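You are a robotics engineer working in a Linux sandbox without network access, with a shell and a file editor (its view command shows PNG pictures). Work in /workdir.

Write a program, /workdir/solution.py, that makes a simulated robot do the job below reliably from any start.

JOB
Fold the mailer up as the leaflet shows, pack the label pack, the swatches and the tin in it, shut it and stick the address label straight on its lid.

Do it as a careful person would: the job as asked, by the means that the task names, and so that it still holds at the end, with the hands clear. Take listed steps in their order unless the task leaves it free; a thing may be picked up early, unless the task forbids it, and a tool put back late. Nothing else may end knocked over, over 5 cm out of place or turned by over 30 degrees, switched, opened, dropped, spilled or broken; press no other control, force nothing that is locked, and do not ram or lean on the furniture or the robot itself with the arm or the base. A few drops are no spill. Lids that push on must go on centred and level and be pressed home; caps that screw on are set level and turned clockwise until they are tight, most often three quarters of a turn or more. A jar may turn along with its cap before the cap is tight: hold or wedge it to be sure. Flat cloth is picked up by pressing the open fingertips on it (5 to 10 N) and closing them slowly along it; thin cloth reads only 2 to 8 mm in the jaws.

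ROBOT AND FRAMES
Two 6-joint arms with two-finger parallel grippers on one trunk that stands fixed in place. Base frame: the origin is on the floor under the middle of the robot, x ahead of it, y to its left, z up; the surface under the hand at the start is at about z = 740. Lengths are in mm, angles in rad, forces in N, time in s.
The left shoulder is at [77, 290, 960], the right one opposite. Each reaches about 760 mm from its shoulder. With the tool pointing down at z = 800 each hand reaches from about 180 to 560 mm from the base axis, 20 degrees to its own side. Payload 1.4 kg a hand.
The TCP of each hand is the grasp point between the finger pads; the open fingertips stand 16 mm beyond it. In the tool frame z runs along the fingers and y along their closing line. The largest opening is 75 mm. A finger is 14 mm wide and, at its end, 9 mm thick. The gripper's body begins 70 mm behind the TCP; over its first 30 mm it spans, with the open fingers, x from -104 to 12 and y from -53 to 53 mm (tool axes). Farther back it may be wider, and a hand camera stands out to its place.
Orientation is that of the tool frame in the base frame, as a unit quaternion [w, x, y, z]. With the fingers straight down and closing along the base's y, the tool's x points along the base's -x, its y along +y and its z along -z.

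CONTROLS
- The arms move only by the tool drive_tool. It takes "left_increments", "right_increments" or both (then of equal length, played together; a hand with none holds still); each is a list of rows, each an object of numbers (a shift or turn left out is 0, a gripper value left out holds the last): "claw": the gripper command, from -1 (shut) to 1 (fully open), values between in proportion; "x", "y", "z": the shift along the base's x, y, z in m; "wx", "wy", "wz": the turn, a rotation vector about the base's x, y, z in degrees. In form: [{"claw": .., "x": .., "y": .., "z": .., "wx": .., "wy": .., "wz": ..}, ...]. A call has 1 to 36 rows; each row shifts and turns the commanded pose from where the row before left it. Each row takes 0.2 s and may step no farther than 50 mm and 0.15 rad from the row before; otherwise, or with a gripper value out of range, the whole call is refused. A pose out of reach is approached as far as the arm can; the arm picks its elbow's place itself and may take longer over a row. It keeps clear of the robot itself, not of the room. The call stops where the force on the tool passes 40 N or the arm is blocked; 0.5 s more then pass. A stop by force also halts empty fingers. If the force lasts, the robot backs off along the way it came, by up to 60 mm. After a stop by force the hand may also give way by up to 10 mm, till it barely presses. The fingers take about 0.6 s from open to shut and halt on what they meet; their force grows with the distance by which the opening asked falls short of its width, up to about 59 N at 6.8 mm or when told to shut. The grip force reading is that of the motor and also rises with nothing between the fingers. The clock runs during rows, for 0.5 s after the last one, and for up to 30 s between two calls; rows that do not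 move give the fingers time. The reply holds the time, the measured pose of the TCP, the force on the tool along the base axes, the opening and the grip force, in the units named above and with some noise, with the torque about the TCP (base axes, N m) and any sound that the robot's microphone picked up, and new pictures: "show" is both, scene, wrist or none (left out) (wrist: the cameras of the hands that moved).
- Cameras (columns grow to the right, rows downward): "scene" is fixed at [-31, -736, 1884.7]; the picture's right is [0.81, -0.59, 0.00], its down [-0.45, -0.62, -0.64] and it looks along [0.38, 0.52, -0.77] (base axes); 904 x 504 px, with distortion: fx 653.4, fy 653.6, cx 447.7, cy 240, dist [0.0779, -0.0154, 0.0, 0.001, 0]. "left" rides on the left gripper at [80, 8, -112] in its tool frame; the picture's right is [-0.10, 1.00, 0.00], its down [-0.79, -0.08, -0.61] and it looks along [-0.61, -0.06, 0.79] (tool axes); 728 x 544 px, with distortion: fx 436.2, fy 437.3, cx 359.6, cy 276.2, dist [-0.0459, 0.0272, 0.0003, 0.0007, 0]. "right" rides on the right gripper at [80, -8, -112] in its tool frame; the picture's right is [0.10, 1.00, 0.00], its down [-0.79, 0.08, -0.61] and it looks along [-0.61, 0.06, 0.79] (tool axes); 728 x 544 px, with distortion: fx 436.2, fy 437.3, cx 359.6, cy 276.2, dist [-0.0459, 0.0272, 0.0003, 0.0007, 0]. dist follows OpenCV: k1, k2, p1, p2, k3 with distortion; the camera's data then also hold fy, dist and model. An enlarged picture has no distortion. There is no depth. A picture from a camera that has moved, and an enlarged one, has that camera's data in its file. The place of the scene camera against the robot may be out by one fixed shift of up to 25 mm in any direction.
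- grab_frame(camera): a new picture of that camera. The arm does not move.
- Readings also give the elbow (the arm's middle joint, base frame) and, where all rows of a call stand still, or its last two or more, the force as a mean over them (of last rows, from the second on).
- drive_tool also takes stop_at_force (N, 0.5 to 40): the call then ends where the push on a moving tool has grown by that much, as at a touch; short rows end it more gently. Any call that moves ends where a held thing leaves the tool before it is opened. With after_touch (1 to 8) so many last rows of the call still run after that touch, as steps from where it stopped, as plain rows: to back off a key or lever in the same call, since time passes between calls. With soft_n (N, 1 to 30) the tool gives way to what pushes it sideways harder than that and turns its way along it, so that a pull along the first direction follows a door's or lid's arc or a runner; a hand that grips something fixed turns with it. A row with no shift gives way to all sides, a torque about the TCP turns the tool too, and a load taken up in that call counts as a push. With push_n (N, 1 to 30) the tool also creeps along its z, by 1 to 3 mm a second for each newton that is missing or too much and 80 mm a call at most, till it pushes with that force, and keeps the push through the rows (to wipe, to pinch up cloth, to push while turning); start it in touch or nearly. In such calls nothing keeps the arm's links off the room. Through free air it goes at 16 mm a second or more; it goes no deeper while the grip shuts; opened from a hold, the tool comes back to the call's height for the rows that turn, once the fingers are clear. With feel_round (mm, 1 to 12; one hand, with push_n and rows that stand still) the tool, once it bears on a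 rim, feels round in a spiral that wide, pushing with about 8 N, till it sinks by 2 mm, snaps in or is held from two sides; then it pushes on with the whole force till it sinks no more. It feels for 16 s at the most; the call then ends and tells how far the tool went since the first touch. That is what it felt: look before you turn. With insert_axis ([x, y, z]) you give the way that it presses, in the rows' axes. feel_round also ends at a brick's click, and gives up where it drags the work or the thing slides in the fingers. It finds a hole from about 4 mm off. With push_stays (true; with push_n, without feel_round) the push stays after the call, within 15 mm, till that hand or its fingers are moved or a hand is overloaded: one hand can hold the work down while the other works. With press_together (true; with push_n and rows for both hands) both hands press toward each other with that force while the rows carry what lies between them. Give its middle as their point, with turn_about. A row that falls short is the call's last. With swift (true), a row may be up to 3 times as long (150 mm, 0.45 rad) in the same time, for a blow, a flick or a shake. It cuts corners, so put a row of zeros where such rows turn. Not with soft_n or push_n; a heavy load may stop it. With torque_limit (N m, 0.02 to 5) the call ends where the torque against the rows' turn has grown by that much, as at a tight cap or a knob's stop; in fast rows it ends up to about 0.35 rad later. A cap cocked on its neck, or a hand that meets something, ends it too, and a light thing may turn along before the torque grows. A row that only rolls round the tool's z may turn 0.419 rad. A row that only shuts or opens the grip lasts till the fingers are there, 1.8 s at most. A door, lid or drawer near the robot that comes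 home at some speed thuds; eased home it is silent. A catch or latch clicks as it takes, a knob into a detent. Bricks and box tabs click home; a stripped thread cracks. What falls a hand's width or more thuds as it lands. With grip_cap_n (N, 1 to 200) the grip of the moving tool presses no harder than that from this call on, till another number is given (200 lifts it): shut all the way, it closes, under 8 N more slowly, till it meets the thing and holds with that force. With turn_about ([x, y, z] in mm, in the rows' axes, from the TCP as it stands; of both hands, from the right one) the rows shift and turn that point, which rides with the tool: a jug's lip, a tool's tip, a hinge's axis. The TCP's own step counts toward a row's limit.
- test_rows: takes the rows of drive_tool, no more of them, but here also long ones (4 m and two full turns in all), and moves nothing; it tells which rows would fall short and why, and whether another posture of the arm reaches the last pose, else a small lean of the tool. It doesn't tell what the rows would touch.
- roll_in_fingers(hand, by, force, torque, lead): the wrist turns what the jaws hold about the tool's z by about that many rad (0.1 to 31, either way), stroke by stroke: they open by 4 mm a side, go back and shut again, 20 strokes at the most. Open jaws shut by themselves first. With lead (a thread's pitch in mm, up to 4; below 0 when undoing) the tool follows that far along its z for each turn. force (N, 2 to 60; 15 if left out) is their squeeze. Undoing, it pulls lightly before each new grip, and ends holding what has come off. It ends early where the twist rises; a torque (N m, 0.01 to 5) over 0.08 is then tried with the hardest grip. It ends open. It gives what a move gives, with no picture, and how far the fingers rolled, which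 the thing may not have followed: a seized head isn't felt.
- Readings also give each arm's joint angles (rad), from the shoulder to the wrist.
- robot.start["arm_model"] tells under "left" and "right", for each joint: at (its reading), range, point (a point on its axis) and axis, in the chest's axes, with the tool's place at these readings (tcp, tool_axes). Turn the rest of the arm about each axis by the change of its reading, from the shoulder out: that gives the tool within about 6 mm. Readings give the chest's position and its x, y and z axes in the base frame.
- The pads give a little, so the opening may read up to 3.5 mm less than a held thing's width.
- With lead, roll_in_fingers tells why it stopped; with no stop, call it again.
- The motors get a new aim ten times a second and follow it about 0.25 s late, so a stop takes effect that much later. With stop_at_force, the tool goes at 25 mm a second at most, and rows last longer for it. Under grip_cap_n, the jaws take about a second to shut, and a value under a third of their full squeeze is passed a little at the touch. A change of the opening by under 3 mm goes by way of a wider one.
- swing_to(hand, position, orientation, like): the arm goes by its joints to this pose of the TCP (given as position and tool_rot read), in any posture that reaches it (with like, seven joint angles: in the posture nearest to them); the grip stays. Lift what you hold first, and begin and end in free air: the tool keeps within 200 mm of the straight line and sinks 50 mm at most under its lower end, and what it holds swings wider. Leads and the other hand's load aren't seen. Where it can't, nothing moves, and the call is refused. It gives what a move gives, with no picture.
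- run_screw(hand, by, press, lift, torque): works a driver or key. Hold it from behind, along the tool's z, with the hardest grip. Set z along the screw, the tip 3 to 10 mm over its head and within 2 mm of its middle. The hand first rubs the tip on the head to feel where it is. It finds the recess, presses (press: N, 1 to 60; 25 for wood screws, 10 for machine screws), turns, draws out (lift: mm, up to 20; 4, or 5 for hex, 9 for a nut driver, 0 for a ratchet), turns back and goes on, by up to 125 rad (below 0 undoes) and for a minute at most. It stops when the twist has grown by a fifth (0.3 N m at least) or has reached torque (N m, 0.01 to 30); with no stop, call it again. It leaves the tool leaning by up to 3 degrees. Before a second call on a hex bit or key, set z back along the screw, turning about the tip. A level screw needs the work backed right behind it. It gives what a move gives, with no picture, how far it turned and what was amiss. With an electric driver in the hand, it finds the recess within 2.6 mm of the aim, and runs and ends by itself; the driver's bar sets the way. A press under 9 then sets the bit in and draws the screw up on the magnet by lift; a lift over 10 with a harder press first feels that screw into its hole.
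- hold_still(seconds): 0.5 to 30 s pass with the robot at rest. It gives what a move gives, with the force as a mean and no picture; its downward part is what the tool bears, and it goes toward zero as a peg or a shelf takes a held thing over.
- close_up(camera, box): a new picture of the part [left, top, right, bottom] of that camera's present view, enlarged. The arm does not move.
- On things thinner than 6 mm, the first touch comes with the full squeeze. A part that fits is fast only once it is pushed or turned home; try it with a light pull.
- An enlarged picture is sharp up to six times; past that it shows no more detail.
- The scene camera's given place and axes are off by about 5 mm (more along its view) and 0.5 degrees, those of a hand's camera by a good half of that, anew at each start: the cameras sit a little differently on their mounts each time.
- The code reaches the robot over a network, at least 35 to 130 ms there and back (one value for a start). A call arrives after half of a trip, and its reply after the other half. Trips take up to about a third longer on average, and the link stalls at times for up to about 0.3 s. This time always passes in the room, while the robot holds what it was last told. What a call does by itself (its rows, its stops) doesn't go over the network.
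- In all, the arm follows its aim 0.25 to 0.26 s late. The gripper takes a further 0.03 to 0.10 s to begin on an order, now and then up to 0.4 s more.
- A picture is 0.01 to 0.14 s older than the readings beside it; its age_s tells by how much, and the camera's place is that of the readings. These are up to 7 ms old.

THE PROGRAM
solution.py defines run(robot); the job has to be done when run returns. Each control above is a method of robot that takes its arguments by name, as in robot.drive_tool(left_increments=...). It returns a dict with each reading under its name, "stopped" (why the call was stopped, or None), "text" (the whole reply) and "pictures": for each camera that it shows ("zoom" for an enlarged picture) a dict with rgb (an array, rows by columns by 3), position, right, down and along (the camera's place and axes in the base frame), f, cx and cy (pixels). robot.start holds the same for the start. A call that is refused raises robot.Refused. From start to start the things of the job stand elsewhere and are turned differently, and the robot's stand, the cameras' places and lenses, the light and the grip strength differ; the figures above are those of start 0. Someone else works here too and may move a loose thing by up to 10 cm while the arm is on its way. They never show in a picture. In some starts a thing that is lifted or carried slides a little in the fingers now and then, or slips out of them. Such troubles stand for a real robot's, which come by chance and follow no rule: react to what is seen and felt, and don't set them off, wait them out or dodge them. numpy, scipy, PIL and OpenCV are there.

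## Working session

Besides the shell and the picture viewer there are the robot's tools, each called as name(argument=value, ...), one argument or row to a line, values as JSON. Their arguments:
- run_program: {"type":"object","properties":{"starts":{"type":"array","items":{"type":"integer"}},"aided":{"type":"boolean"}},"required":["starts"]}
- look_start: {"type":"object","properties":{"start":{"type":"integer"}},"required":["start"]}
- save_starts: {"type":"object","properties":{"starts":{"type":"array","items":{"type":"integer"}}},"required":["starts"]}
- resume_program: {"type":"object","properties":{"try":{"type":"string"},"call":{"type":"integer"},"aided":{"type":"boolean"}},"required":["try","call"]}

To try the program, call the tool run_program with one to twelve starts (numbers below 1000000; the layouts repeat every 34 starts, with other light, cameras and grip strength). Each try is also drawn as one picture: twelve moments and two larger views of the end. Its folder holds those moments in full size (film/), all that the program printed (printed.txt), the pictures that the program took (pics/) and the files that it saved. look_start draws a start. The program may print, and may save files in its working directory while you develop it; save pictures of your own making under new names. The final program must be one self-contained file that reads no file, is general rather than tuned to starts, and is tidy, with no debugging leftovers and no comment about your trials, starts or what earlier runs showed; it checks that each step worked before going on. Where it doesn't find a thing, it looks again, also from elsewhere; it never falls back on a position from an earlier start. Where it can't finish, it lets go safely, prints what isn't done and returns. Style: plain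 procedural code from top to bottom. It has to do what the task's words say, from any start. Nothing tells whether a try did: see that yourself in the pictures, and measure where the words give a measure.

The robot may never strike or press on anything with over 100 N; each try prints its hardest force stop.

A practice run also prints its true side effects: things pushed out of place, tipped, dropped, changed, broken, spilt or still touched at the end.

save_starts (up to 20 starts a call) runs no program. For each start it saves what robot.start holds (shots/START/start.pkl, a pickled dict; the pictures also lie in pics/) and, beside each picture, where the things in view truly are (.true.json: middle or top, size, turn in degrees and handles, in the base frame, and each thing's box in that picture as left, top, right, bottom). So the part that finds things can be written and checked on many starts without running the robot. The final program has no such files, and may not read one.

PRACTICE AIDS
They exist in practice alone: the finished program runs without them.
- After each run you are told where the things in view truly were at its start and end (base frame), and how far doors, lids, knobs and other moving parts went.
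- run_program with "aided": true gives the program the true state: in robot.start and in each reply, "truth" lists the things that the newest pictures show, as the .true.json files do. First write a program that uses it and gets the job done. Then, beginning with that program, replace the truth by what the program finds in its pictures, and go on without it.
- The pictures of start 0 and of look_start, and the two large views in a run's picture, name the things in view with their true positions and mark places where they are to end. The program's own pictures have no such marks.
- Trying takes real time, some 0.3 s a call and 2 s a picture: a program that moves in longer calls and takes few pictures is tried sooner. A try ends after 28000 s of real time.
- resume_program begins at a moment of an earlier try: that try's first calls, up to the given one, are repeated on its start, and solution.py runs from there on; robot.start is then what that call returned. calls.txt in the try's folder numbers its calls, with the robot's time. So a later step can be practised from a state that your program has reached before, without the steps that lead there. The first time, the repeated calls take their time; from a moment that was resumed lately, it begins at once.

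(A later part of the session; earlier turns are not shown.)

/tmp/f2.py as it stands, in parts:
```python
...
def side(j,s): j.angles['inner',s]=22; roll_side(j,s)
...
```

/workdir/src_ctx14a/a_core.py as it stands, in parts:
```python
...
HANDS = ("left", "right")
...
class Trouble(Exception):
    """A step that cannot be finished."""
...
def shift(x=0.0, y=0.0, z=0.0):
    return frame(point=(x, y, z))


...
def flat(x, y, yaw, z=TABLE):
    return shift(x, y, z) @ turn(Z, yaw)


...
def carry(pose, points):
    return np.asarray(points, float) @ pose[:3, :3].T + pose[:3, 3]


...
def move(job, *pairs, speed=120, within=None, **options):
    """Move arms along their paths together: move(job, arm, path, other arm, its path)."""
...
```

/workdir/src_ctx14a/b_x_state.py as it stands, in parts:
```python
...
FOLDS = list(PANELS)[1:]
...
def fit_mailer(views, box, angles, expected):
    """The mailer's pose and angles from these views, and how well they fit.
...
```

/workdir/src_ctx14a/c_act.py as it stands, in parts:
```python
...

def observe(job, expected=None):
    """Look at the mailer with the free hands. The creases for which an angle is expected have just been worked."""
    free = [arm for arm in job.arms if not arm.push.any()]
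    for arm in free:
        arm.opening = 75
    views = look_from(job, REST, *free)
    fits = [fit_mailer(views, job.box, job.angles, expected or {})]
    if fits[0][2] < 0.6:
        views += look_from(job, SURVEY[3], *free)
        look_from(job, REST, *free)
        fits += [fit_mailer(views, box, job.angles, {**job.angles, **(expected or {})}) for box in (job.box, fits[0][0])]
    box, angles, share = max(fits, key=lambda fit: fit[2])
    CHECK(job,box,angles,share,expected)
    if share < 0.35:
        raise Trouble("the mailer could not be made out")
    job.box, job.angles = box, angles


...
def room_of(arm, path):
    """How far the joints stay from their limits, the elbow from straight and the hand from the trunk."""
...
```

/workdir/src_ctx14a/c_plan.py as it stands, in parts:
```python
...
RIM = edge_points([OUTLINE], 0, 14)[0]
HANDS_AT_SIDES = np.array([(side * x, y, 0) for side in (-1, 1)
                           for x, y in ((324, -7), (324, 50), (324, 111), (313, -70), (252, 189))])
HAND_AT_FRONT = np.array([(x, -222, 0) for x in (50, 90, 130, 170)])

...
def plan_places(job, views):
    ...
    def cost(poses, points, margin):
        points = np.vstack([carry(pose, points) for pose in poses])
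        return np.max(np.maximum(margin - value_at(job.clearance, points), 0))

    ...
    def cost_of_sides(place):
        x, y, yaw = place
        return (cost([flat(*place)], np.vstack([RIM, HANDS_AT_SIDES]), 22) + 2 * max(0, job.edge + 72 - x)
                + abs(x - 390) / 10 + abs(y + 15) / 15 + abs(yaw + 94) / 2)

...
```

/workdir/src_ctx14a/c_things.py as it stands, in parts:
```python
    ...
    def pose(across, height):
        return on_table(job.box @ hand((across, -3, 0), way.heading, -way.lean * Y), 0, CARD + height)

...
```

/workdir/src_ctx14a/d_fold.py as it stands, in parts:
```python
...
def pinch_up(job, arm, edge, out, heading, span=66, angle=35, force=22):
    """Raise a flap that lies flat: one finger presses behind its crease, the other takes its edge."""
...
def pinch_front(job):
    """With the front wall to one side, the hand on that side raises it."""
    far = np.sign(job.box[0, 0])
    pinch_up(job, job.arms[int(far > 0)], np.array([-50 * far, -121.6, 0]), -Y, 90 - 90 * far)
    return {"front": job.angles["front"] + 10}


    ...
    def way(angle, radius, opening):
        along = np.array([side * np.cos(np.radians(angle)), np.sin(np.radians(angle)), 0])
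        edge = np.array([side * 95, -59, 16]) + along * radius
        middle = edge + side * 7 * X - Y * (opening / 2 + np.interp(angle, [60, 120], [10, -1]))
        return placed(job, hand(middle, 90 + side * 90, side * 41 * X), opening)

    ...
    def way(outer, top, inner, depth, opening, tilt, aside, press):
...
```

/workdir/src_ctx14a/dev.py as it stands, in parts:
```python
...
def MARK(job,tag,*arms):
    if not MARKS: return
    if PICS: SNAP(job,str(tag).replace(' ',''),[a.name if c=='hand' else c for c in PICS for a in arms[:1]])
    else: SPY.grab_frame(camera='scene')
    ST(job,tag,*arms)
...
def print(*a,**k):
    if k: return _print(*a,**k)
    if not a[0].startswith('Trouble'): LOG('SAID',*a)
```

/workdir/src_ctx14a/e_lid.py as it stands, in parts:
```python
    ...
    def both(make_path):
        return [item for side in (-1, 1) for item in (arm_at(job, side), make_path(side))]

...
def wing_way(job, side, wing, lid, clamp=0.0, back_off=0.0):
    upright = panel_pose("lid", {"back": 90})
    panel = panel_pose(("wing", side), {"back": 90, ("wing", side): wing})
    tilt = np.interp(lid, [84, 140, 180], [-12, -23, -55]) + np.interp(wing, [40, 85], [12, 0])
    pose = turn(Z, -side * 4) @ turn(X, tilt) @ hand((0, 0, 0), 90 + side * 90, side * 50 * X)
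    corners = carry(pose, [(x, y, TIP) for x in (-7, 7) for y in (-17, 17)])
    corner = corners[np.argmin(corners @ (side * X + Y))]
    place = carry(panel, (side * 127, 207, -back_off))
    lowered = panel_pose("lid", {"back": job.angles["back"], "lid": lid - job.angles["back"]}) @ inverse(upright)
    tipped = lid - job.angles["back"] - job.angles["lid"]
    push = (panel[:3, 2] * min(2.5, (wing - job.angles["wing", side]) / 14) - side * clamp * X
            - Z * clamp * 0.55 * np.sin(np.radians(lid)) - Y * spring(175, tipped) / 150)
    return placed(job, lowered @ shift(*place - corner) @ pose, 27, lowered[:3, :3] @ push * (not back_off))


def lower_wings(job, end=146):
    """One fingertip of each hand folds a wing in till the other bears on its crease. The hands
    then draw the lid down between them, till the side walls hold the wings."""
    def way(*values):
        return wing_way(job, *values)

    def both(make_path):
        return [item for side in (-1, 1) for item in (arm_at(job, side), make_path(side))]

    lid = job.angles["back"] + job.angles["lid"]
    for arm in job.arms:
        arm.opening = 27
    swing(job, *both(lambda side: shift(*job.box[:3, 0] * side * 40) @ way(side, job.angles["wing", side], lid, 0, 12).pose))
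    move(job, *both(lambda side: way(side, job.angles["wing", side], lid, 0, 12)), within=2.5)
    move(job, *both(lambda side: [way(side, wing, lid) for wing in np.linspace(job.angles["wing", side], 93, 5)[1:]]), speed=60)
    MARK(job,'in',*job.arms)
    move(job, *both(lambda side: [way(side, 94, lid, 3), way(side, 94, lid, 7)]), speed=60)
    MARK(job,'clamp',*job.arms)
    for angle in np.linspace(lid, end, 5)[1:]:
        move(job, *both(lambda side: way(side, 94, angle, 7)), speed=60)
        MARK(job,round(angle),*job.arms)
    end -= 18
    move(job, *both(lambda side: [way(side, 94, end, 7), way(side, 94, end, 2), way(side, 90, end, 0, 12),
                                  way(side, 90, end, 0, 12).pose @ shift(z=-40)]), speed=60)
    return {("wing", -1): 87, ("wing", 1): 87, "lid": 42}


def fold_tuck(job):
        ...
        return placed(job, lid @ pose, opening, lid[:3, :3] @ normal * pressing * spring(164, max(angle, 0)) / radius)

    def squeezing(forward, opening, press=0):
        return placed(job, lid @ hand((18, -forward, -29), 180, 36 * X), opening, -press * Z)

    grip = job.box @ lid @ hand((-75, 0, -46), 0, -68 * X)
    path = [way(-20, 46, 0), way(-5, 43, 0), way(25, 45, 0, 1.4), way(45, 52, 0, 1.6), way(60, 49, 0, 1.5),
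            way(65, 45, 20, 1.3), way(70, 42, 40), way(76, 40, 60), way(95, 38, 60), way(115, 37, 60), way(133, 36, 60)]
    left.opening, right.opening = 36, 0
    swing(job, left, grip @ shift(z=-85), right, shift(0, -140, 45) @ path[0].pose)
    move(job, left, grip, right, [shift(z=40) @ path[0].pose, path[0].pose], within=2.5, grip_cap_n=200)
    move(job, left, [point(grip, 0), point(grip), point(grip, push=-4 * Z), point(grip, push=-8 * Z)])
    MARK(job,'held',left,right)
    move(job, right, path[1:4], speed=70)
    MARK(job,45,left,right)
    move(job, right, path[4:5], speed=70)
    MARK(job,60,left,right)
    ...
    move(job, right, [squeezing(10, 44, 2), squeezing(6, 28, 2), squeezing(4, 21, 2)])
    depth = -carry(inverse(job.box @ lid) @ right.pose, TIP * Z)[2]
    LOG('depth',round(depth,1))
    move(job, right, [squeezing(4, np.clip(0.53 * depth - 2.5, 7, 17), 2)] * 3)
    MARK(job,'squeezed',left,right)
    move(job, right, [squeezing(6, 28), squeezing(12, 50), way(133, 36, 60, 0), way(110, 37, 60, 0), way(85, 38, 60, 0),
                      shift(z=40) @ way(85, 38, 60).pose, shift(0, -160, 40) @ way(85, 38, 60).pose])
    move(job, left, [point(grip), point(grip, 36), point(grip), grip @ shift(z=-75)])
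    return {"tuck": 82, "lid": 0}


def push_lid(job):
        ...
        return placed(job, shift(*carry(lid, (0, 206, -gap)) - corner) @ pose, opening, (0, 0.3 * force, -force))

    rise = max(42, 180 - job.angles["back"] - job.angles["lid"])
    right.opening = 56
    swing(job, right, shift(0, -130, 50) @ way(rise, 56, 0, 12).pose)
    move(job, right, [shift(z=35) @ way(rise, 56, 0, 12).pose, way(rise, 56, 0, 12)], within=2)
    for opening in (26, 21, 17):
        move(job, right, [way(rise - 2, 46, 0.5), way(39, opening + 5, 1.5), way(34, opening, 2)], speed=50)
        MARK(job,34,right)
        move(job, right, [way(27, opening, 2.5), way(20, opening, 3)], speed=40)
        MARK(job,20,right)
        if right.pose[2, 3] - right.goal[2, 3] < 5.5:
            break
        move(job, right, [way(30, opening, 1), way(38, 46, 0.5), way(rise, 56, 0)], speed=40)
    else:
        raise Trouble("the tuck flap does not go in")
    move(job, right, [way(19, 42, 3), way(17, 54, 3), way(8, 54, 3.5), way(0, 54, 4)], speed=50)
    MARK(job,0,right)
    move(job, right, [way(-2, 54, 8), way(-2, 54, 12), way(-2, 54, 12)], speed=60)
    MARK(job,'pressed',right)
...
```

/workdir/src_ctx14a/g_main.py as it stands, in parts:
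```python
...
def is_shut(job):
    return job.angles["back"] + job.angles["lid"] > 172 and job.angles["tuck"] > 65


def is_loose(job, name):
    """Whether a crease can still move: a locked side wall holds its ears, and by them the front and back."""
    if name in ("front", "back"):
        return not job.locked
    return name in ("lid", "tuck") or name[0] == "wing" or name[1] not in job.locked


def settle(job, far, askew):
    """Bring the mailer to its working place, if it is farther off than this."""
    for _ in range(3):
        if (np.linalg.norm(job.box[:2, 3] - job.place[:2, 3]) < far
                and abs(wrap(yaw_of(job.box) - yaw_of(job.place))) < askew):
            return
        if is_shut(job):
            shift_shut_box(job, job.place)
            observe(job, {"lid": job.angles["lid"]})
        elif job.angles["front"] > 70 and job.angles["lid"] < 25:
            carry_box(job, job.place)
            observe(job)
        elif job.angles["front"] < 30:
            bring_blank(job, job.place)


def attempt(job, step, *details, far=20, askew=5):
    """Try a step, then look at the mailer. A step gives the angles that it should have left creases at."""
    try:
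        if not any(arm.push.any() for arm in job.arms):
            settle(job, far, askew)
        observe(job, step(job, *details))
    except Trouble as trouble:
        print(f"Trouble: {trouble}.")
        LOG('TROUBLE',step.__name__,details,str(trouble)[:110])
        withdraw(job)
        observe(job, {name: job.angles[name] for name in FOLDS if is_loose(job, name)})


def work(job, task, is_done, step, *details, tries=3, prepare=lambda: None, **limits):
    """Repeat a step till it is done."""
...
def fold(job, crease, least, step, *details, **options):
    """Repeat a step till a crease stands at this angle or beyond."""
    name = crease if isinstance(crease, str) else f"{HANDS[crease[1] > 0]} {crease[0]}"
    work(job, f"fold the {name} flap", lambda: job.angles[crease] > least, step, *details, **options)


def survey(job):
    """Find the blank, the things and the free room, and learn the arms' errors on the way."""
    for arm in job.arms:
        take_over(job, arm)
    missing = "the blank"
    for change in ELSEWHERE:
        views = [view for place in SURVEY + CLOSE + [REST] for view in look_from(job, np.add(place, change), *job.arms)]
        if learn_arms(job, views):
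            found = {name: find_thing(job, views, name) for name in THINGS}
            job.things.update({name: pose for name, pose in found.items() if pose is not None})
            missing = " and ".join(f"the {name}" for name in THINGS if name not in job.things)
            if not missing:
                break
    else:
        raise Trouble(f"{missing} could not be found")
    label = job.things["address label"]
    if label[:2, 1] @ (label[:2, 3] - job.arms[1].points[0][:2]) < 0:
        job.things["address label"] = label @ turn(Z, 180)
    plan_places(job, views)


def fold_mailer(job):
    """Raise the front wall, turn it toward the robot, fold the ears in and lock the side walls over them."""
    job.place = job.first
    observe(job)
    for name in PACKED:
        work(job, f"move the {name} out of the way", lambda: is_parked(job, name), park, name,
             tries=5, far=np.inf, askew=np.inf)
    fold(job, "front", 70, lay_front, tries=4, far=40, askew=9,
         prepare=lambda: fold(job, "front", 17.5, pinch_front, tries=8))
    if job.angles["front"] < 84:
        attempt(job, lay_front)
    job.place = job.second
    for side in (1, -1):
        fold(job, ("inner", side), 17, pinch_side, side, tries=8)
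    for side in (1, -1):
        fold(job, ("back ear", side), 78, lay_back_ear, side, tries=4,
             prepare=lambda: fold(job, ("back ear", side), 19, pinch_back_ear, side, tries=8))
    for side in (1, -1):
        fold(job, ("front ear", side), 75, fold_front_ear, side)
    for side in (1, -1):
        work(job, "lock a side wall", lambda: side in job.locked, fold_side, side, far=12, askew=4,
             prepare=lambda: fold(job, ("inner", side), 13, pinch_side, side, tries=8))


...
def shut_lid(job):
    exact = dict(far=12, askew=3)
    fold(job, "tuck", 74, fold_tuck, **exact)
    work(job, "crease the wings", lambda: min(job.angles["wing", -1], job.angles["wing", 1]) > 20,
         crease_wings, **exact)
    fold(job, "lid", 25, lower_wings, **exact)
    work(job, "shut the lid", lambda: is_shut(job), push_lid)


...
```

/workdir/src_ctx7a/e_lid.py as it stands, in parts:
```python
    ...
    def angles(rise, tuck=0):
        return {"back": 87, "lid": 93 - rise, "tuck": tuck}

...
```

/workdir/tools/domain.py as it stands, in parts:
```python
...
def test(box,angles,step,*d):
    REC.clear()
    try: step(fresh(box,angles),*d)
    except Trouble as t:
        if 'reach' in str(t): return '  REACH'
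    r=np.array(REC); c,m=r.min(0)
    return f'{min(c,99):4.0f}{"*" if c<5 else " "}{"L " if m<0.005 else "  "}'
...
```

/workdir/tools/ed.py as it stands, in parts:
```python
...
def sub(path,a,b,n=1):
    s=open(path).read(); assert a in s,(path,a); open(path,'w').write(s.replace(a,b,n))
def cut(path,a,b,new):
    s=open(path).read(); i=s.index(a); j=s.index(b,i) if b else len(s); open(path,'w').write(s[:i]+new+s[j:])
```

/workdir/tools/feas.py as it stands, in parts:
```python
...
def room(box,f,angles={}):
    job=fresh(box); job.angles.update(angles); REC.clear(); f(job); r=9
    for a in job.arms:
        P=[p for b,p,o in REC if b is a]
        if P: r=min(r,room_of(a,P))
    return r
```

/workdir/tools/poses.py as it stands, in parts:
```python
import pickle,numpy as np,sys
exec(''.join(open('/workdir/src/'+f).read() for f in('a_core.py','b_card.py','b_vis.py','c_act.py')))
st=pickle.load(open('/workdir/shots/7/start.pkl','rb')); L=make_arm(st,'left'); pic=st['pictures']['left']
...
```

```bash
cd /workdir; cat > /tmp/e1.py <<'E'
exec(open('/workdir/tools/ed.py').read())
sub('d_fold.py','''    """With the front wall to one side, the hand on that side raises it."""
    far = np.sign(job.box[0, 0])
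    pinch_up(job, job.arms[int(far > 0)], np.array([-50 * far, -121.6, 0]), -Y, 90 - 90 * far)
''','''    """With the front wall to one side, the hand on that side raises it, well clear of the trunk."""
    far = np.sign(job.box[0, 0])
    edge = min((np.array([along * far, -121.6, 0]) for along in (-50, -24, 24)),
               key=lambda edge: abs(np.linalg.norm(carry(job.box, edge)[:2]) - 390))
    pinch_up(job, job.arms[int(far > 0)], edge, -Y, 90 - 90 * far)
''')
sub('c_plan.py','''        return (cost([flat(*place)], np.vstack([RIM, HANDS_AT_SIDES]), 22) + 2 * max(0, job.edge + 72 - x)
''','''        nearest = carry(flat(*place), HANDS_AT_EARS)[:, 0].min()
        return (cost([flat(*place)], np.vstack([RIM, HANDS_AT_SIDES]), 22)
                + 2 * max(0, job.edge + 72 - x) + 1.5 * max(0, 252 - nearest)
''')
sub('c_plan.py','''HAND_AT_FRONT =''','''HANDS_AT_EARS = np.array([(-125, -110, 0), (125, -110, 0)])
HAND_AT_FRONT =''')
cut('g_main.py','def is_loose','def settle','')
sub('c_act.py','''def observe(job, expected=None):''','''def loose_creases(job):
    """The angles of the creases that can still move: a locked side wall holds its ears, the front and the back."""
    def is_loose(name):
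        if name in ("front", "back"):
            return not job.locked
        return name in ("lid", "tuck") or name[0] == "wing" or name[1] not in job.locked

    return {name: job.angles[name] for name in FOLDS if is_loose(name)}


def observe(job, expected=None):''')
sub('c_act.py','''        fits += [fit_mailer(views, box, job.angles, {**job.angles, **(expected or {})}) for box in (job.box, fits[0][0])]
''','''        fits += [fit_mailer(views, box, job.angles, {**loose_creases(job), **(expected or {})})
                 for box in (job.box, fits[0][0])]
''')
sub('g_main.py','{name: job.angles[name] for name in FOLDS if is_loose(job, name)}','loose_creases(job)')
sub('g_main.py','''def survey(job):''','''def lift_side(job, side, least):
    work(job, f"raise the {HANDS[side > 0]} side flap",
         lambda: job.angles["top", side] + job.angles["inner", side] > least, pinch_side, side, tries=8)


def survey(job):''')
sub('g_main.py','''fold(job, ("inner", side), 17, pinch_side, side, tries=8)''','''lift_side(job, side, 17)''')
sub('g_main.py','''fold(job, ("inner", side), 13, pinch_side, side, tries=8))''','''lift_side(job, side, 13))''')
sub('g_main.py','''75, fold_front_ear, side)''','''75, fold_front_ear, side, far=14)''')
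sub('g_main.py','''    fold(job, "lid", 25, lower_wings, **exact)
    work(job, "shut the lid", lambda: is_shut(job), push_lid)
''','''    work(job, "shut the lid", lambda: is_shut(job), push_lid, tries=4,
         prepare=lambda: fold(job, "lid", 33, lower_wings, **exact))
''')
sub('e_lid.py','''    left.opening, right.opening = 36, 0''','''    left.opening, right.opening = 48, 0''')
sub('e_lid.py','''    return {"tuck": 82, "lid": 0}''','''    return {"tuck": 82, "lid": 0, ("wing", -1): 0, ("wing", 1): 0}''')
sub('e_lid.py','''min(2.5, (wing - job.angles["wing", side]) / 14)''','''min(2.5, (wing - min(job.angles["wing", side], 50)) / 14)''')
cut('e_lid.py','''    end -= 18''','''    return {("wing", -1): 87''','''    move(job, *both(lambda side: [way(side, 94, rest, 7), way(side, 94, rest, 3)]), speed=50)
    move(job, *both(lambda side: way(side, 91, rest, 0, 5)), speed=8)
    move(job, *both(lambda side: [way(side, 90, rest, 0, 12), way(side, 90, rest, 0, 12).pose @ shift(z=-40)]))
''')
sub('e_lid.py','''    then draw the lid down between them, till the side walls hold the wings."""''','''    then draw the lid down between them till the wings are inside the side walls, come back to
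    where friction alone can hold it, and ease off slowly."""''')
sub('e_lid.py','''    lid = job.angles["back"] + job.angles["lid"]
    for arm in job.arms:
        arm.opening = 27''','''    lid = job.angles["back"] + job.angles["lid"]
    rest = 127 if job.angles["wing", -1] + job.angles["wing", 1] < 90 else 123
    for arm in job.arms:
        arm.opening = 27''')
sub('e_lid.py','''        MARK(job,34,right)
''','''        MARK(job,34,right)
        if right.pose[2, 3] - right.goal[2, 3] > 12:
            raise Trouble("the wings have caught on the side walls")
''')
E
cd src && python3 /tmp/e1.py && cd .. && ./mk && export OMP_NUM_THREADS=1 && timeout 500 python3 -W ignore tools/domain.py first "(180,176,184)" "(355,372,385,400,420,445)"; cat src/c_things.py
```

```text
180 355 -55:  14     31    | -15:  35     29    | 25:  51     31    | 65:  48     31    | 105:  34     32   
180 372 -55:   5     47    | -15:  50     45    | 25:  59     46    | 65:  62     46    | 105:  45     47   
180 385 -55:  -2*    60    | -15:  33     58    | 25:  36     58    | 65:  51     58    | 105:  54     59   
180 400 -55:  11     74    | -15:  32     72    | 25:  60     71    | 65:  63     72    | 105:  66     72   
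180 420 -55:   5     93    | -15:  41     91    | 25:  43     89    | 65:  81     90    | 105:  83     90   
180 445 -55:  28     99    | -15:  49     99    | 25:  65     99    | 65:  99     94    | 105:  99     94   
176 355 -55:  21     22    | -15:  56     23    | 25:  52     23    | 65:  55     24    | 105:  39     25   
176 372 -55:  36     38    | -15:  30     39    | 25:  66     38    | 65:  48     39    | 105:  51     40   
176 385 -55:   5     51    | -15:  41     51    | 25:  77     50    | 65:  58     51    | 105:  61     51   
176 400 -55:  18     65    | -15:  54     63    | 25:  68     64    | 65:  71     64    | 105:  74     65   
176 420 -55:  13     84    | -15:  48     82    | 25:  86     83    | 65:  88     83    | 105:  91     83   
176 445 -55:  36     99    | -15:  71     99    | 25:  72     99    | 65:  99     94    | 105:  99     94   
184 355 -55:   7     40    | -15:  28     38    | 25:  44     37    | 65:  42     39    | 105:  45     39   
184 372 -55:  -1*    57    | -15:  22     54    | 25:  20     53    | 65:  55     54    | 105:  39     55   
184 385 -55:  11     69    | -15:  13     67    | 25:  29     65    | 65:  66     67    | 105:  48     66   
184 400 -55:   5*    84    | -15:  25     81    | 25:  41     79    | 65:  56     78    | 105:  60     80   
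184 420 -55:  -0*    99    | -15:  22     99    | 25:  36     98    | 65:  73     94    | 105:  76     94   
184 445 -55:  -1*    99    | -15:  21     99    | 25:  58     99    | 65:  60     94    | 105:  98     94   
# ---------------------------------------------------------------- the things to pack

TURNS = np.array([0, 12, -12, 24, -24, 36, -36, 52, -52, 70, -70])


def note_thing(job, name, pose):
    """Keep a thing's new pose, turned no farther from the last one than its shape asks."""
    before = yaw_of(job.things[name])
    turned = 0 if name == "tin" else (yaw_of(pose) - before + 90) % 180 - 90
    job.things[name] = flat(*pose[:2, 3], before + turned, pose[2, 3])


def seek(job, arm, name):
    """Look for a loose thing from where the hand is, else from elsewhere. Tells if it was found."""
    near = job.things[name][:3, 3]
    for place in [None, REST] + SURVEY:
        views = look_from(job, place, arm) if place else look(job, arm)
        for on_mailer in (False, True):
            pose = find_thing(job, views, name, near, 450 if place else 130, on_mailer)
            if pose is not None:
                note_thing(job, name, pose)
                return True
    return False


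def gripping(place, heading, lean):
    """The hand round a thing on the table, leaning back along it."""
    return on_table(hand(place, heading, carry(turn(Z, heading), -lean * X)), 0, 3.5)


def worth_of(job, arm, pose, least=0.04):
    """How freely the arm reaches a grip on the table, and how clear of the fixed things it stays."""
    bulk = carry(pose, BULK + [(x, 0, -120) for x in (65, 105)])
    clearance = value_at(job.clearance, bulk[bulk[:, 2] < TABLE + 105]).min()
    room = min(room_of(arm, [pose @ shift(z=-75), pose]), 0.3) - least
    return room * np.interp(clearance, [-15, 10, 35], [0.01, 0.1, 1]) if room > 0 else room


def grasp_for(job, arm, name, leans, least=0.04):
    """The best of the grips across a thing's short side, and its lean; None where none is in reach."""
    place = job.things[name][:3, 3]
    place = place + X * np.interp(place[0], [240, 265], [10, 0])
    headings = wrist_heading(arm, place) + TURNS if name == "tin" else yaw_of(job.things[name]) + np.array([0, 180])
    grips = [(gripping(place, heading, lean), lean) for heading in headings for lean in leans]
    pose, lean = max(grips, key=lambda grip: worth_of(job, arm, grip[0], least))
    return (pose, lean) if worth_of(job, arm, pose, least) > 0 else (None, None)


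def draw_near(job, arm, name):
    """Reach over a thing with the open fingers and rake it toward the shoulder."""
    place = job.things[name][:3, 3]
    outward = carry(turn(Z, wrist_heading(arm, place)), X)
    poses = [on_table(reaching(arm, place + outward * length), 30, 5) for length in (48, 10, -30, -70)]
    go_above(job, arm, poses[0], 30, 50)
    move(job, arm, [shift(z=20) @ poses[0], point(poses[0], speed=30)], within=2.5)
    move(job, arm, poses[1:] + [shift(*outward * 10 + Z * 70) @ poses[-1]], speed=70)


def holds(arm, name):
    return abs(arm.width - THINGS[name].width + 1) < 6


def pick(job, arm, name, leans):
    """Take a thing from the table. Gives the hand's lean, or None if the thing is out of reach."""
    for _ in range(4):
        before = job.things[name]
        pose, lean = grasp_for(job, arm, name, leans)
        if pose is None:
            return None
        go_above(job, arm, pose @ shift(z=-75), 75, 0)
        if not seek(job, arm, name):
            raise Trouble(f"the {name} is nowhere to be seen")
        if (not np.allclose(arm.goal, pose @ shift(z=-75))
                or np.abs(difference(job.things[name], before) * [1, 1, 1, 0, 0, 120]).max() > 20):
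            continue
        pose = shift(z=before[2, 3] - job.things[name][2, 3]) @ job.things[name] @ inverse(before) @ pose
        move(job, arm, shift(z=26) @ pose, within=2, grip_cap_n=30)
        move(job, arm, [point(pose, speed=40), point(pose, 0), point(pose)])
        move(job, arm, shift(z=25) @ pose)
        if holds(arm, name):
            arm.taken_from = pose
            return lean
        move(job, arm, [point(pose, speed=60), point(pose, 75), point(pose), shift(z=40) @ pose])
    raise Trouble(f"the {name} could not be gripped")


def is_parked(job, name):
    """Whether a thing lies out of the mailer's way, where the hand can take it for packing."""
    arm = job.arms[PACKED[name].hand]
    here, best = (value_at(job.swept, place) for place in (job.things[name][:3, 3], parking_spot(job, arm, name)))
    return here > min(62, best - 12) and grasp_for(job, arm, name, [PACKED[name].lean], 0.14)[0] is not None


def park(job, name):
    arm = job.arms[PACKED[name].hand]
    lean = pick(job, arm, name, (0, 15, 28, 38, 45))
    spot = parking_spot(job, arm, name)
    LOG('park',name,job.things[name][:2,3],spot[:2],lean)
    if lean is None:
        draw_near(job, arm, name)
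    else:
        low = lean < 20 and value_at(job.clearance, np.linspace(job.things[name][:3, 3], spot, 12)).min() > 70
        heading = max(wrist_heading(arm, spot) + TURNS, key=lambda way: worth_of(job, arm, gripping(spot, way, lean)))
        goal, lift = gripping(spot, heading, lean), shift(z=40 if low else 100)
        move(job, arm, [lift @ arm.taken_from, lift @ goal], speed=160)
        set_down(job, arm, goal)
        job.things[name] = flat(*spot[:2], heading)
    seek(job, arm, name)


def lay_in(job, arm, name):
    """Lower what the hand holds into the mailer and push it along the floor to its place.
    Tells if it was still in the hand there."""
    way = PACKED[name]

    def pose(across, height):
        return on_table(job.box @ hand((across, -3, 0), way.heading, -way.lean * Y), 0, CARD + height)

    across = carry(inverse(job.box), arm.goal[:3, 3])[0]
    ahead = shift(*job.box[:3, 1] * -45)
    swing(job, arm, shift(z=75) @ arm.goal)
    swing(job, arm, shift(*job.box[:3, 0] * (np.sign(across) * max(280, abs(across)) - across)) @ arm.goal)
    swing(job, arm, ahead @ pose(-arm.side * 280, 105))
    move(job, arm, [point(ahead @ pose(way.down - arm.side * 90, 100), speed=170), pose(way.down, 90),
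                    pose(way.down, 72)], within=2.5)
    if holds(arm, name):
        move(job, arm, [pose(way.down, 25), point(pose(way.down, 5), speed=50), point(pose(way.final, 5), speed=40)])
        MARK(job,'in',arm)
    laid = holds(arm, name)
    if laid:
        move(job, arm, [point(pose(way.final, 3.5)), point(pose(way.final, 3.5), arm.width + 8),
                        point(pose(way.final, 3.5)), point(pose(way.final, 30), speed=60)])
    arm.taken_from = None
    move(job, arm, pose(way.final, 110))
    return laid


def look_inside(job, arm, name):
    """Look for a thing in the open mailer. Tells if it was found."""
    arm.opening = 0
    swing(job, arm, job.box @ hand((PACKED[name].final - arm.side * 4, -14, 135), 90 - arm.side * 90, -10 * Y))
    pose = find_thing(job, look(job, arm), name, job.box[:3, 3], 100, True, 13)
    LOG('inside',name,None if pose is None else (carry(inverse(job.box),pose[:3,3])[:2],round(yaw_of(inverse(job.box)@pose))))
    swing(job, arm, rest_pose(arm))
    if pose is not None:
        note_thing(job, name, pose)
    return pose is not None


def pack(job, name):
    """Lay a thing in the mailer. If it can be seen nowhere afterward, the fingers' word counts."""
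    arm = job.arms[PACKED[name].hand]
    if not is_parked(job, name) or pick(job, arm, name, [PACKED[name].lean]) is None:
        return park(job, name)
    inside = lay_in(job, arm, name)
    if look_inside(job, arm, name) or seek(job, arm, name):
        inside = np.all(np.abs(carry(inverse(job.box), job.things[name][:3, 3])[:2]) < (88, 56))
    if inside:
        job.packed.append(name)
```

```bash
cd /workdir; cat >> tools/domain.py <<'E'
if mode=='arms':
    def pf(job,other,u):
        far=np.sign(job.box[0,0]); arm=job.arms[int(far>0)^other]
        pinch_up(job,arm,np.array([u*far,-121.6,0]),-Y,90-90*far)
    _wr=within_reach
    def within_reach(arm,mk,leans=(0,10,20,28,36)):
        global LEAN
        r=[min(room_of(arm,mk(l)),0.2) for l in leans]; k=int(np.argmax(r)); LEAN=f'({leans[k]},{r[k]:.2f})'; return mk(leans[k])
    for yaw in eval(sys.argv[2]):
        for x in eval(sys.argv[3]):
            print(yaw,x,' | '.join(f'{y}:'+''.join(test(flat(x,y,yaw),{},pf,o,-50)+LEAN for o in (0,1)) for y in (-70,-45,-20,5,30)),flush=True)
E
export OMP_NUM_THREADS=1; timeout 500 python3 -W ignore tools/domain.py arms "(180,)" "(355,372,385,400,420,445)"
```

```text
180 355 -70:  REACH(10,0.05)  23   (0,0.15) | -45:  -4*  (10,0.05)  22   (0,0.14) | -20:  20 L (0,0.14)  21   (0,0.13) | 5:  23   (0,0.20)  18   (0,0.13) | 30:  26   (0,0.20)  15   (0,0.09)
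180 372 -70: -12*L (14,0.07)  38   (0,0.20) | -45:   2*  (10,0.15)  35   (0,0.20) | -20:   5*  (10,0.15)  33   (0,0.20) | 5:  36   (0,0.20)  31   (0,0.20) | 30:  38   (0,0.20)  -2*  (10,0.02)
180 385 -70:  -4*L (14,0.09)  48   (0,0.20) | -45:  -2*  (14,0.15)  46   (0,0.20) | -20:  13   (10,0.20)  43   (0,0.20) | 5:  15   (10,0.20)  42   (0,0.13) | 30:  48   (0,0.20)   8   (10,0.10)
180 400 -70: -11*  (20,0.12)  60   (0,0.20) | -45:   9   (14,0.20)  58   (0,0.20) | -20:  24   (10,0.20)  56   (0,0.20) | 5:  26   (10,0.20)  22   (10,0.20) | 30:  61   (0,0.20)   8   (14,0.12)
180 420 -70:   6   (20,0.16)  78   (0,0.20) | -45:   6   (20,0.20)  76   (0,0.20) | -20:  27   (14,0.20)  41   (10,0.20) | 5:  42   (10,0.20)  40   (10,0.20) | 30:  43   (10,0.20)   8   (20,0.12)
180 445 -70:   5   (28,0.20)  99   (0,0.20) | -45:  28   (20,0.20)  65   (10,0.20) | -20:  49   (14,0.20)  64   (10,0.20) | 5:  64   (10,0.20)  30   (20,0.20) | 30:  65   (10,0.20)   9   (28,0.13)
```

```bash
cd /workdir; cat > /tmp/e2.py <<'E'
exec(open('/workdir/tools/ed.py').read())
cut('d_fold.py','''    """With the front wall to one side''','''    return {"front": job.angles["front"] + 10}''','''    """Raise the front wall while it lies to one side. Near the robot's middle the other side's hand has more room."""
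    far = np.sign(job.box[0, 0])
    edge = np.array([-50 * far, -121.6, 0])
    pinch_up(job, job.arms[int(carry(job.box, edge)[1] < -112 * far)], edge, -Y, 90 - 90 * far)
''')
E
cd src && python3 /tmp/e2.py; cd ..; ./mk; cat src/f_label.py; cp runs/095_start75/job.pkl v/job7.pkl; cp runs/095_start76/job.pkl v/job8.pkl; ls shots | tr '\n' ' '
```

```text
# ---------------------------------------------------------------- the address label

LABEL_EDGE = edge_points([np.array([(-30, -52.5), (30, -52.5), (30, 52.5), (-30, 52.5)])], 0, 3)


def fit_label(views, pose, hanging=False):
    """Fit the edges of the label, or of its far end if it hangs. Gives its pose and the share that was found."""
    points, directions = (part[LABEL_EDGE[0][:, 1] > (12 if hanging else -60)] for part in LABEL_EDGE)
    spread = (9, 9, 3, 0.1, 0.02, 0.1) if hanging else (9, 9, 0.3, 0.002, 0.002, 0.15)
    papers = [np.where(view.hidden, np.nan, cv2.morphologyEx(view.tints["white"] * 255, cv2.MORPH_CLOSE, np.ones((9, 9))))
              for view in views]
    change = np.zeros(6)

    def moved(change):
        return pose @ frame(rotation(change[3:]), change[:3])

    def misses(change):
        places = carry(moved(change), points)
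        return np.concatenate([((found - project(view.picture, view.camera, places)) * normals).sum(1)[good]
                               for view, (found, normals, good, _) in zip(views, matches)] + [change / spread])

    for reach in (30, 24, 16, 10, 6, 4, 3):
        matches = [find_edges(view, paper, view.camera, carry(moved(change), points),
                              directions @ moved(change)[:3, :3].T, reach, 18) for view, paper in zip(views, papers)]
        change = least_squares(misses, change, loss="cauchy", f_scale=reach / 4, x_scale=spread).x
    return moved(change), np.sum(np.abs(misses(change)[:-6]) < 1.5) / max(len(points) / 2, sum(match[3].sum() for match in matches))


def see_label(job):
    """The label's pose on its feeder, from close by."""
    right, name = job.arms[1], "address label"
    right.opening = 75
    for _ in range(3):
        place, views = job.things[name][:3, 3], []
        heading = wrist_heading(right, place)
        for turned in (95, 60):
            swing(job, right, within_reach(right, lambda lean: [
                hand(place, heading + turned, carry(turn(Z, heading), -lean * X), (-20, 0, 125))])[0])
            views += look(job, right)
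        pose, share = fit_label(views, job.things[name])
        LOG('label fit',round(share,2),(inverse(job.things[name])@pose)[:3,3])
        if share > 0.55:
            return pose
        look_from(job, REST, right)
        seek(job, right, name)
    raise Trouble("the address label could not be made out")


def label_grip(label, pitch, roll, depth=11.0):
    """The hand at the label's near end, one finger over it and one under it."""
    return label @ hand((0, depth - LABEL_SIZE[1] / 2, 0), 90 + roll * 90, (pitch - 90) * Y)


def peel_label(job, label):
    """Draw the label up off its feeder. Gives the side that the hand's camera is on."""
    right = job.arms[1]
    back = shift(*label[:3, :3] @ (0, -30, 0))
    grips = [(label_grip(label, pitch, roll), roll) for pitch in (28, 34, 40, 46) for roll in (-1, 1)]
    grip, roll = max(grips, key=lambda way: min(0.15, room_of(right, [back @ way[0], way[0], shift(z=70) @ way[0]])))
    right.opening = 26
    swing(job, right, shift(z=70) @ back @ grip)
    move(job, right, back @ grip, within=2)
    move(job, right, point(grip, speed=50), within=1.5, grip_cap_n=200)
    move(job, right, [point(grip, 0), point(grip), point(grip)])
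    MARK(job,'gripped',right)
    move(job, right, [shift(*label[:3, :3] @ (0, 0.15 * length, 0.52 * length)) @ grip for length in (45, 150)], speed=30)
    return roll


def label_spot(job):
    """The place on the shut lid where the leaflet shows the label."""
    return job.box @ shift(*carry(panel_pose("lid", job.angles), (20, 180.2, 0)))


def look_at_spot(job):
    left, views = job.arms[0], []
    left.opening = 0
    for heading, lean in ((0, (-28, 0, 0)), (-40, (-26, -4, 0))):
        swing(job, left, label_spot(job) @ hand((0, 35, 10), heading, lean, (0, 0, 150)))
        views += look(job, left)
    return views


def holding(spot, roll, slope, lift=0.0, length=94.5):
    """The hand with the label, whose far edge lies on the lid while the rest rises at this slope."""
    return spot @ hand((0, 52.5, 3 + lift) + length * direction(-Y, slope), 90 + roll * 90, -62 * Y)


def aim_label(job, roll):
    """Hold the label over the lid and see how it hangs. Gives the spot to aim at, allowing for the
    label's drift as it goes down, or None if no label hangs there."""
    right, spot = job.arms[1], label_spot(job)
    right.opening = 0
    swing(job, right, holding(spot, roll, 39, 45))
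    move(job, right, holding(spot, roll, 39, 14), within=1.5)
    views = look_at_spot(job)
    tip = frame(spot[:3, :3], carry(right.pose, TIP * Z))
    pose, share = fit_label(views, tip @ shift(0, 74, -59) @ turn(X, -43) @ shift(y=-52.5), hanging=True)
    hangs = flat(*carry(pose, 52.5 * Y)[:2], yaw_of(pose), spot[2, 3]) @ shift(y=-52.5)
    LOG('hangs',round(share,2),carry(inverse(spot)@pose,52.5*Y),round(yaw_of(inverse(spot)@pose),1)); LAB(job)
    return spot @ shift(-4, 4.5) @ inverse(hangs) @ spot if share > 0.4 else None


def smooth_label(job, along):
    """Rub a half of the label on: the fingertips press on it and spread, which doesn't drag the mailer."""
    left, spot = job.arms[0], label_spot(job)

    def way(across, height, opening=None, force=0.0):
        pose = hand((across, along, 3 + along * 0.05 + height), 0, (-30, -3, 0))
        return point(spot @ pose, opening, -force * Z)

    go_above(job, left, way(0, 10).pose, 0, 25)
    for across in (0, 21, -21):
        with suppress(Stopped):
            move(job, left, [way(across, 10, 0), point(way(across, 1).pose, speed=25), way(across, 0, 0, 4)]
                 + [way(across, 0, opening, 7) for opening in (0, 13, 26, 40, 40)] + [way(across, 0, 40, 2)])
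        move(job, left, way(across, 10))
    move(job, left, way(-21, 60))


def free_finger(job, aim, roll):
    """The finger under the label's stiff end sticks to it. Pitch it upright while pressing on the lid,
    then part the jaws, so that the other finger holds the label down."""
    right = job.arms[1]

    def way(pitch, opening, height, back=0.0, force=0.0):
        under = np.array([0, -42 - back, height])
        pose = hand(under + direction(Y, 90 - pitch) * opening / 2, 90 + roll * 90, (pitch - 90) * Y)
        return point(aim @ pose, opening, -force * Z)

    move(job, right, [way(28, 0, 11), way(28, 18, 11), way(28, 18, 11)])
    for force in (5, 8, 11):
        with suppress(Stopped):
            move(job, right, [way(32, 18, 7, 0, force / 2), way(40, 18, 5, 1, force)], speed=80)
            SIDE(job,'p40')
            move(job, right, [way(60, 18, 4, 3, force)], speed=80)
            SIDE(job,'p60')
            move(job, right, [way(80, 18, 2, 5, force), way(97, 18, 0, 6, force)], speed=80)
            SIDE(job,'steep')
            move(job, right, [way(97, 12 + back, 0.1 * back, back, force + 1) for back in (6, 12, 18, 24)], speed=20)
            SIDE(job,'peeled')
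            if (right.pose[:3, 3] - way(97, 36, 0, 24).pose[:3, 3])[2] < 9:
                break
    move(job, right, [way(97, 36, 3, 24, 2), way(97, 36, 27, 24), way(97, 36, 70, 24)], speed=50)
    SIDE(job,'free'); LAB(job)


def label_error(job):
    """How far the label lies from its place and how askew, or None if it isn't seen on the lid."""
    pose, share = fit_label(look_at_spot(job), label_spot(job))
    off = inverse(label_spot(job)) @ pose
    LOG('final label',round(share,2),off[:3,3],round(yaw_of(off),1)); LAB(job)
    return (np.linalg.norm(off[:2, 3]), abs(yaw_of(off))) if share > 0.45 else None


def stick_label(job):
    """Lay the label on the lid from its far edge on. If it has stayed on the finger before, it is still in the hand."""
    left, right = job.arms
    if job.roll is None:
        job.roll = peel_label(job, see_label(job))
    aim = aim_label(job, job.roll)
    if aim is None:
        job.roll = None
        raise Trouble("the address label is not in the hand")
    move(job, right, holding(aim, job.roll, 39, 9), within=1.5)
    move(job, right, [holding(aim, job.roll, slope) for slope in (39, 36, 28, 18, 10, 5)], speed=27)
    MARK(job,'down',right); LAB(job)
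    smooth_label(job, 25)
    swing(job, left, rest_pose(left))
    free_finger(job, aim, job.roll)
    observe(job, {"lid": job.angles["lid"]})
    job.labelled = label_error(job) is not None


def rub_label(job):
    smooth_label(job, -25)
    return {"lid": job.angles["lid"]}
0 1 10 11 12 13 14 15 16 17 18 19 2 20 21 22 23 24 25 26 27 28 29 3 30 31 32 33 4 5 6 7 8 9 
```

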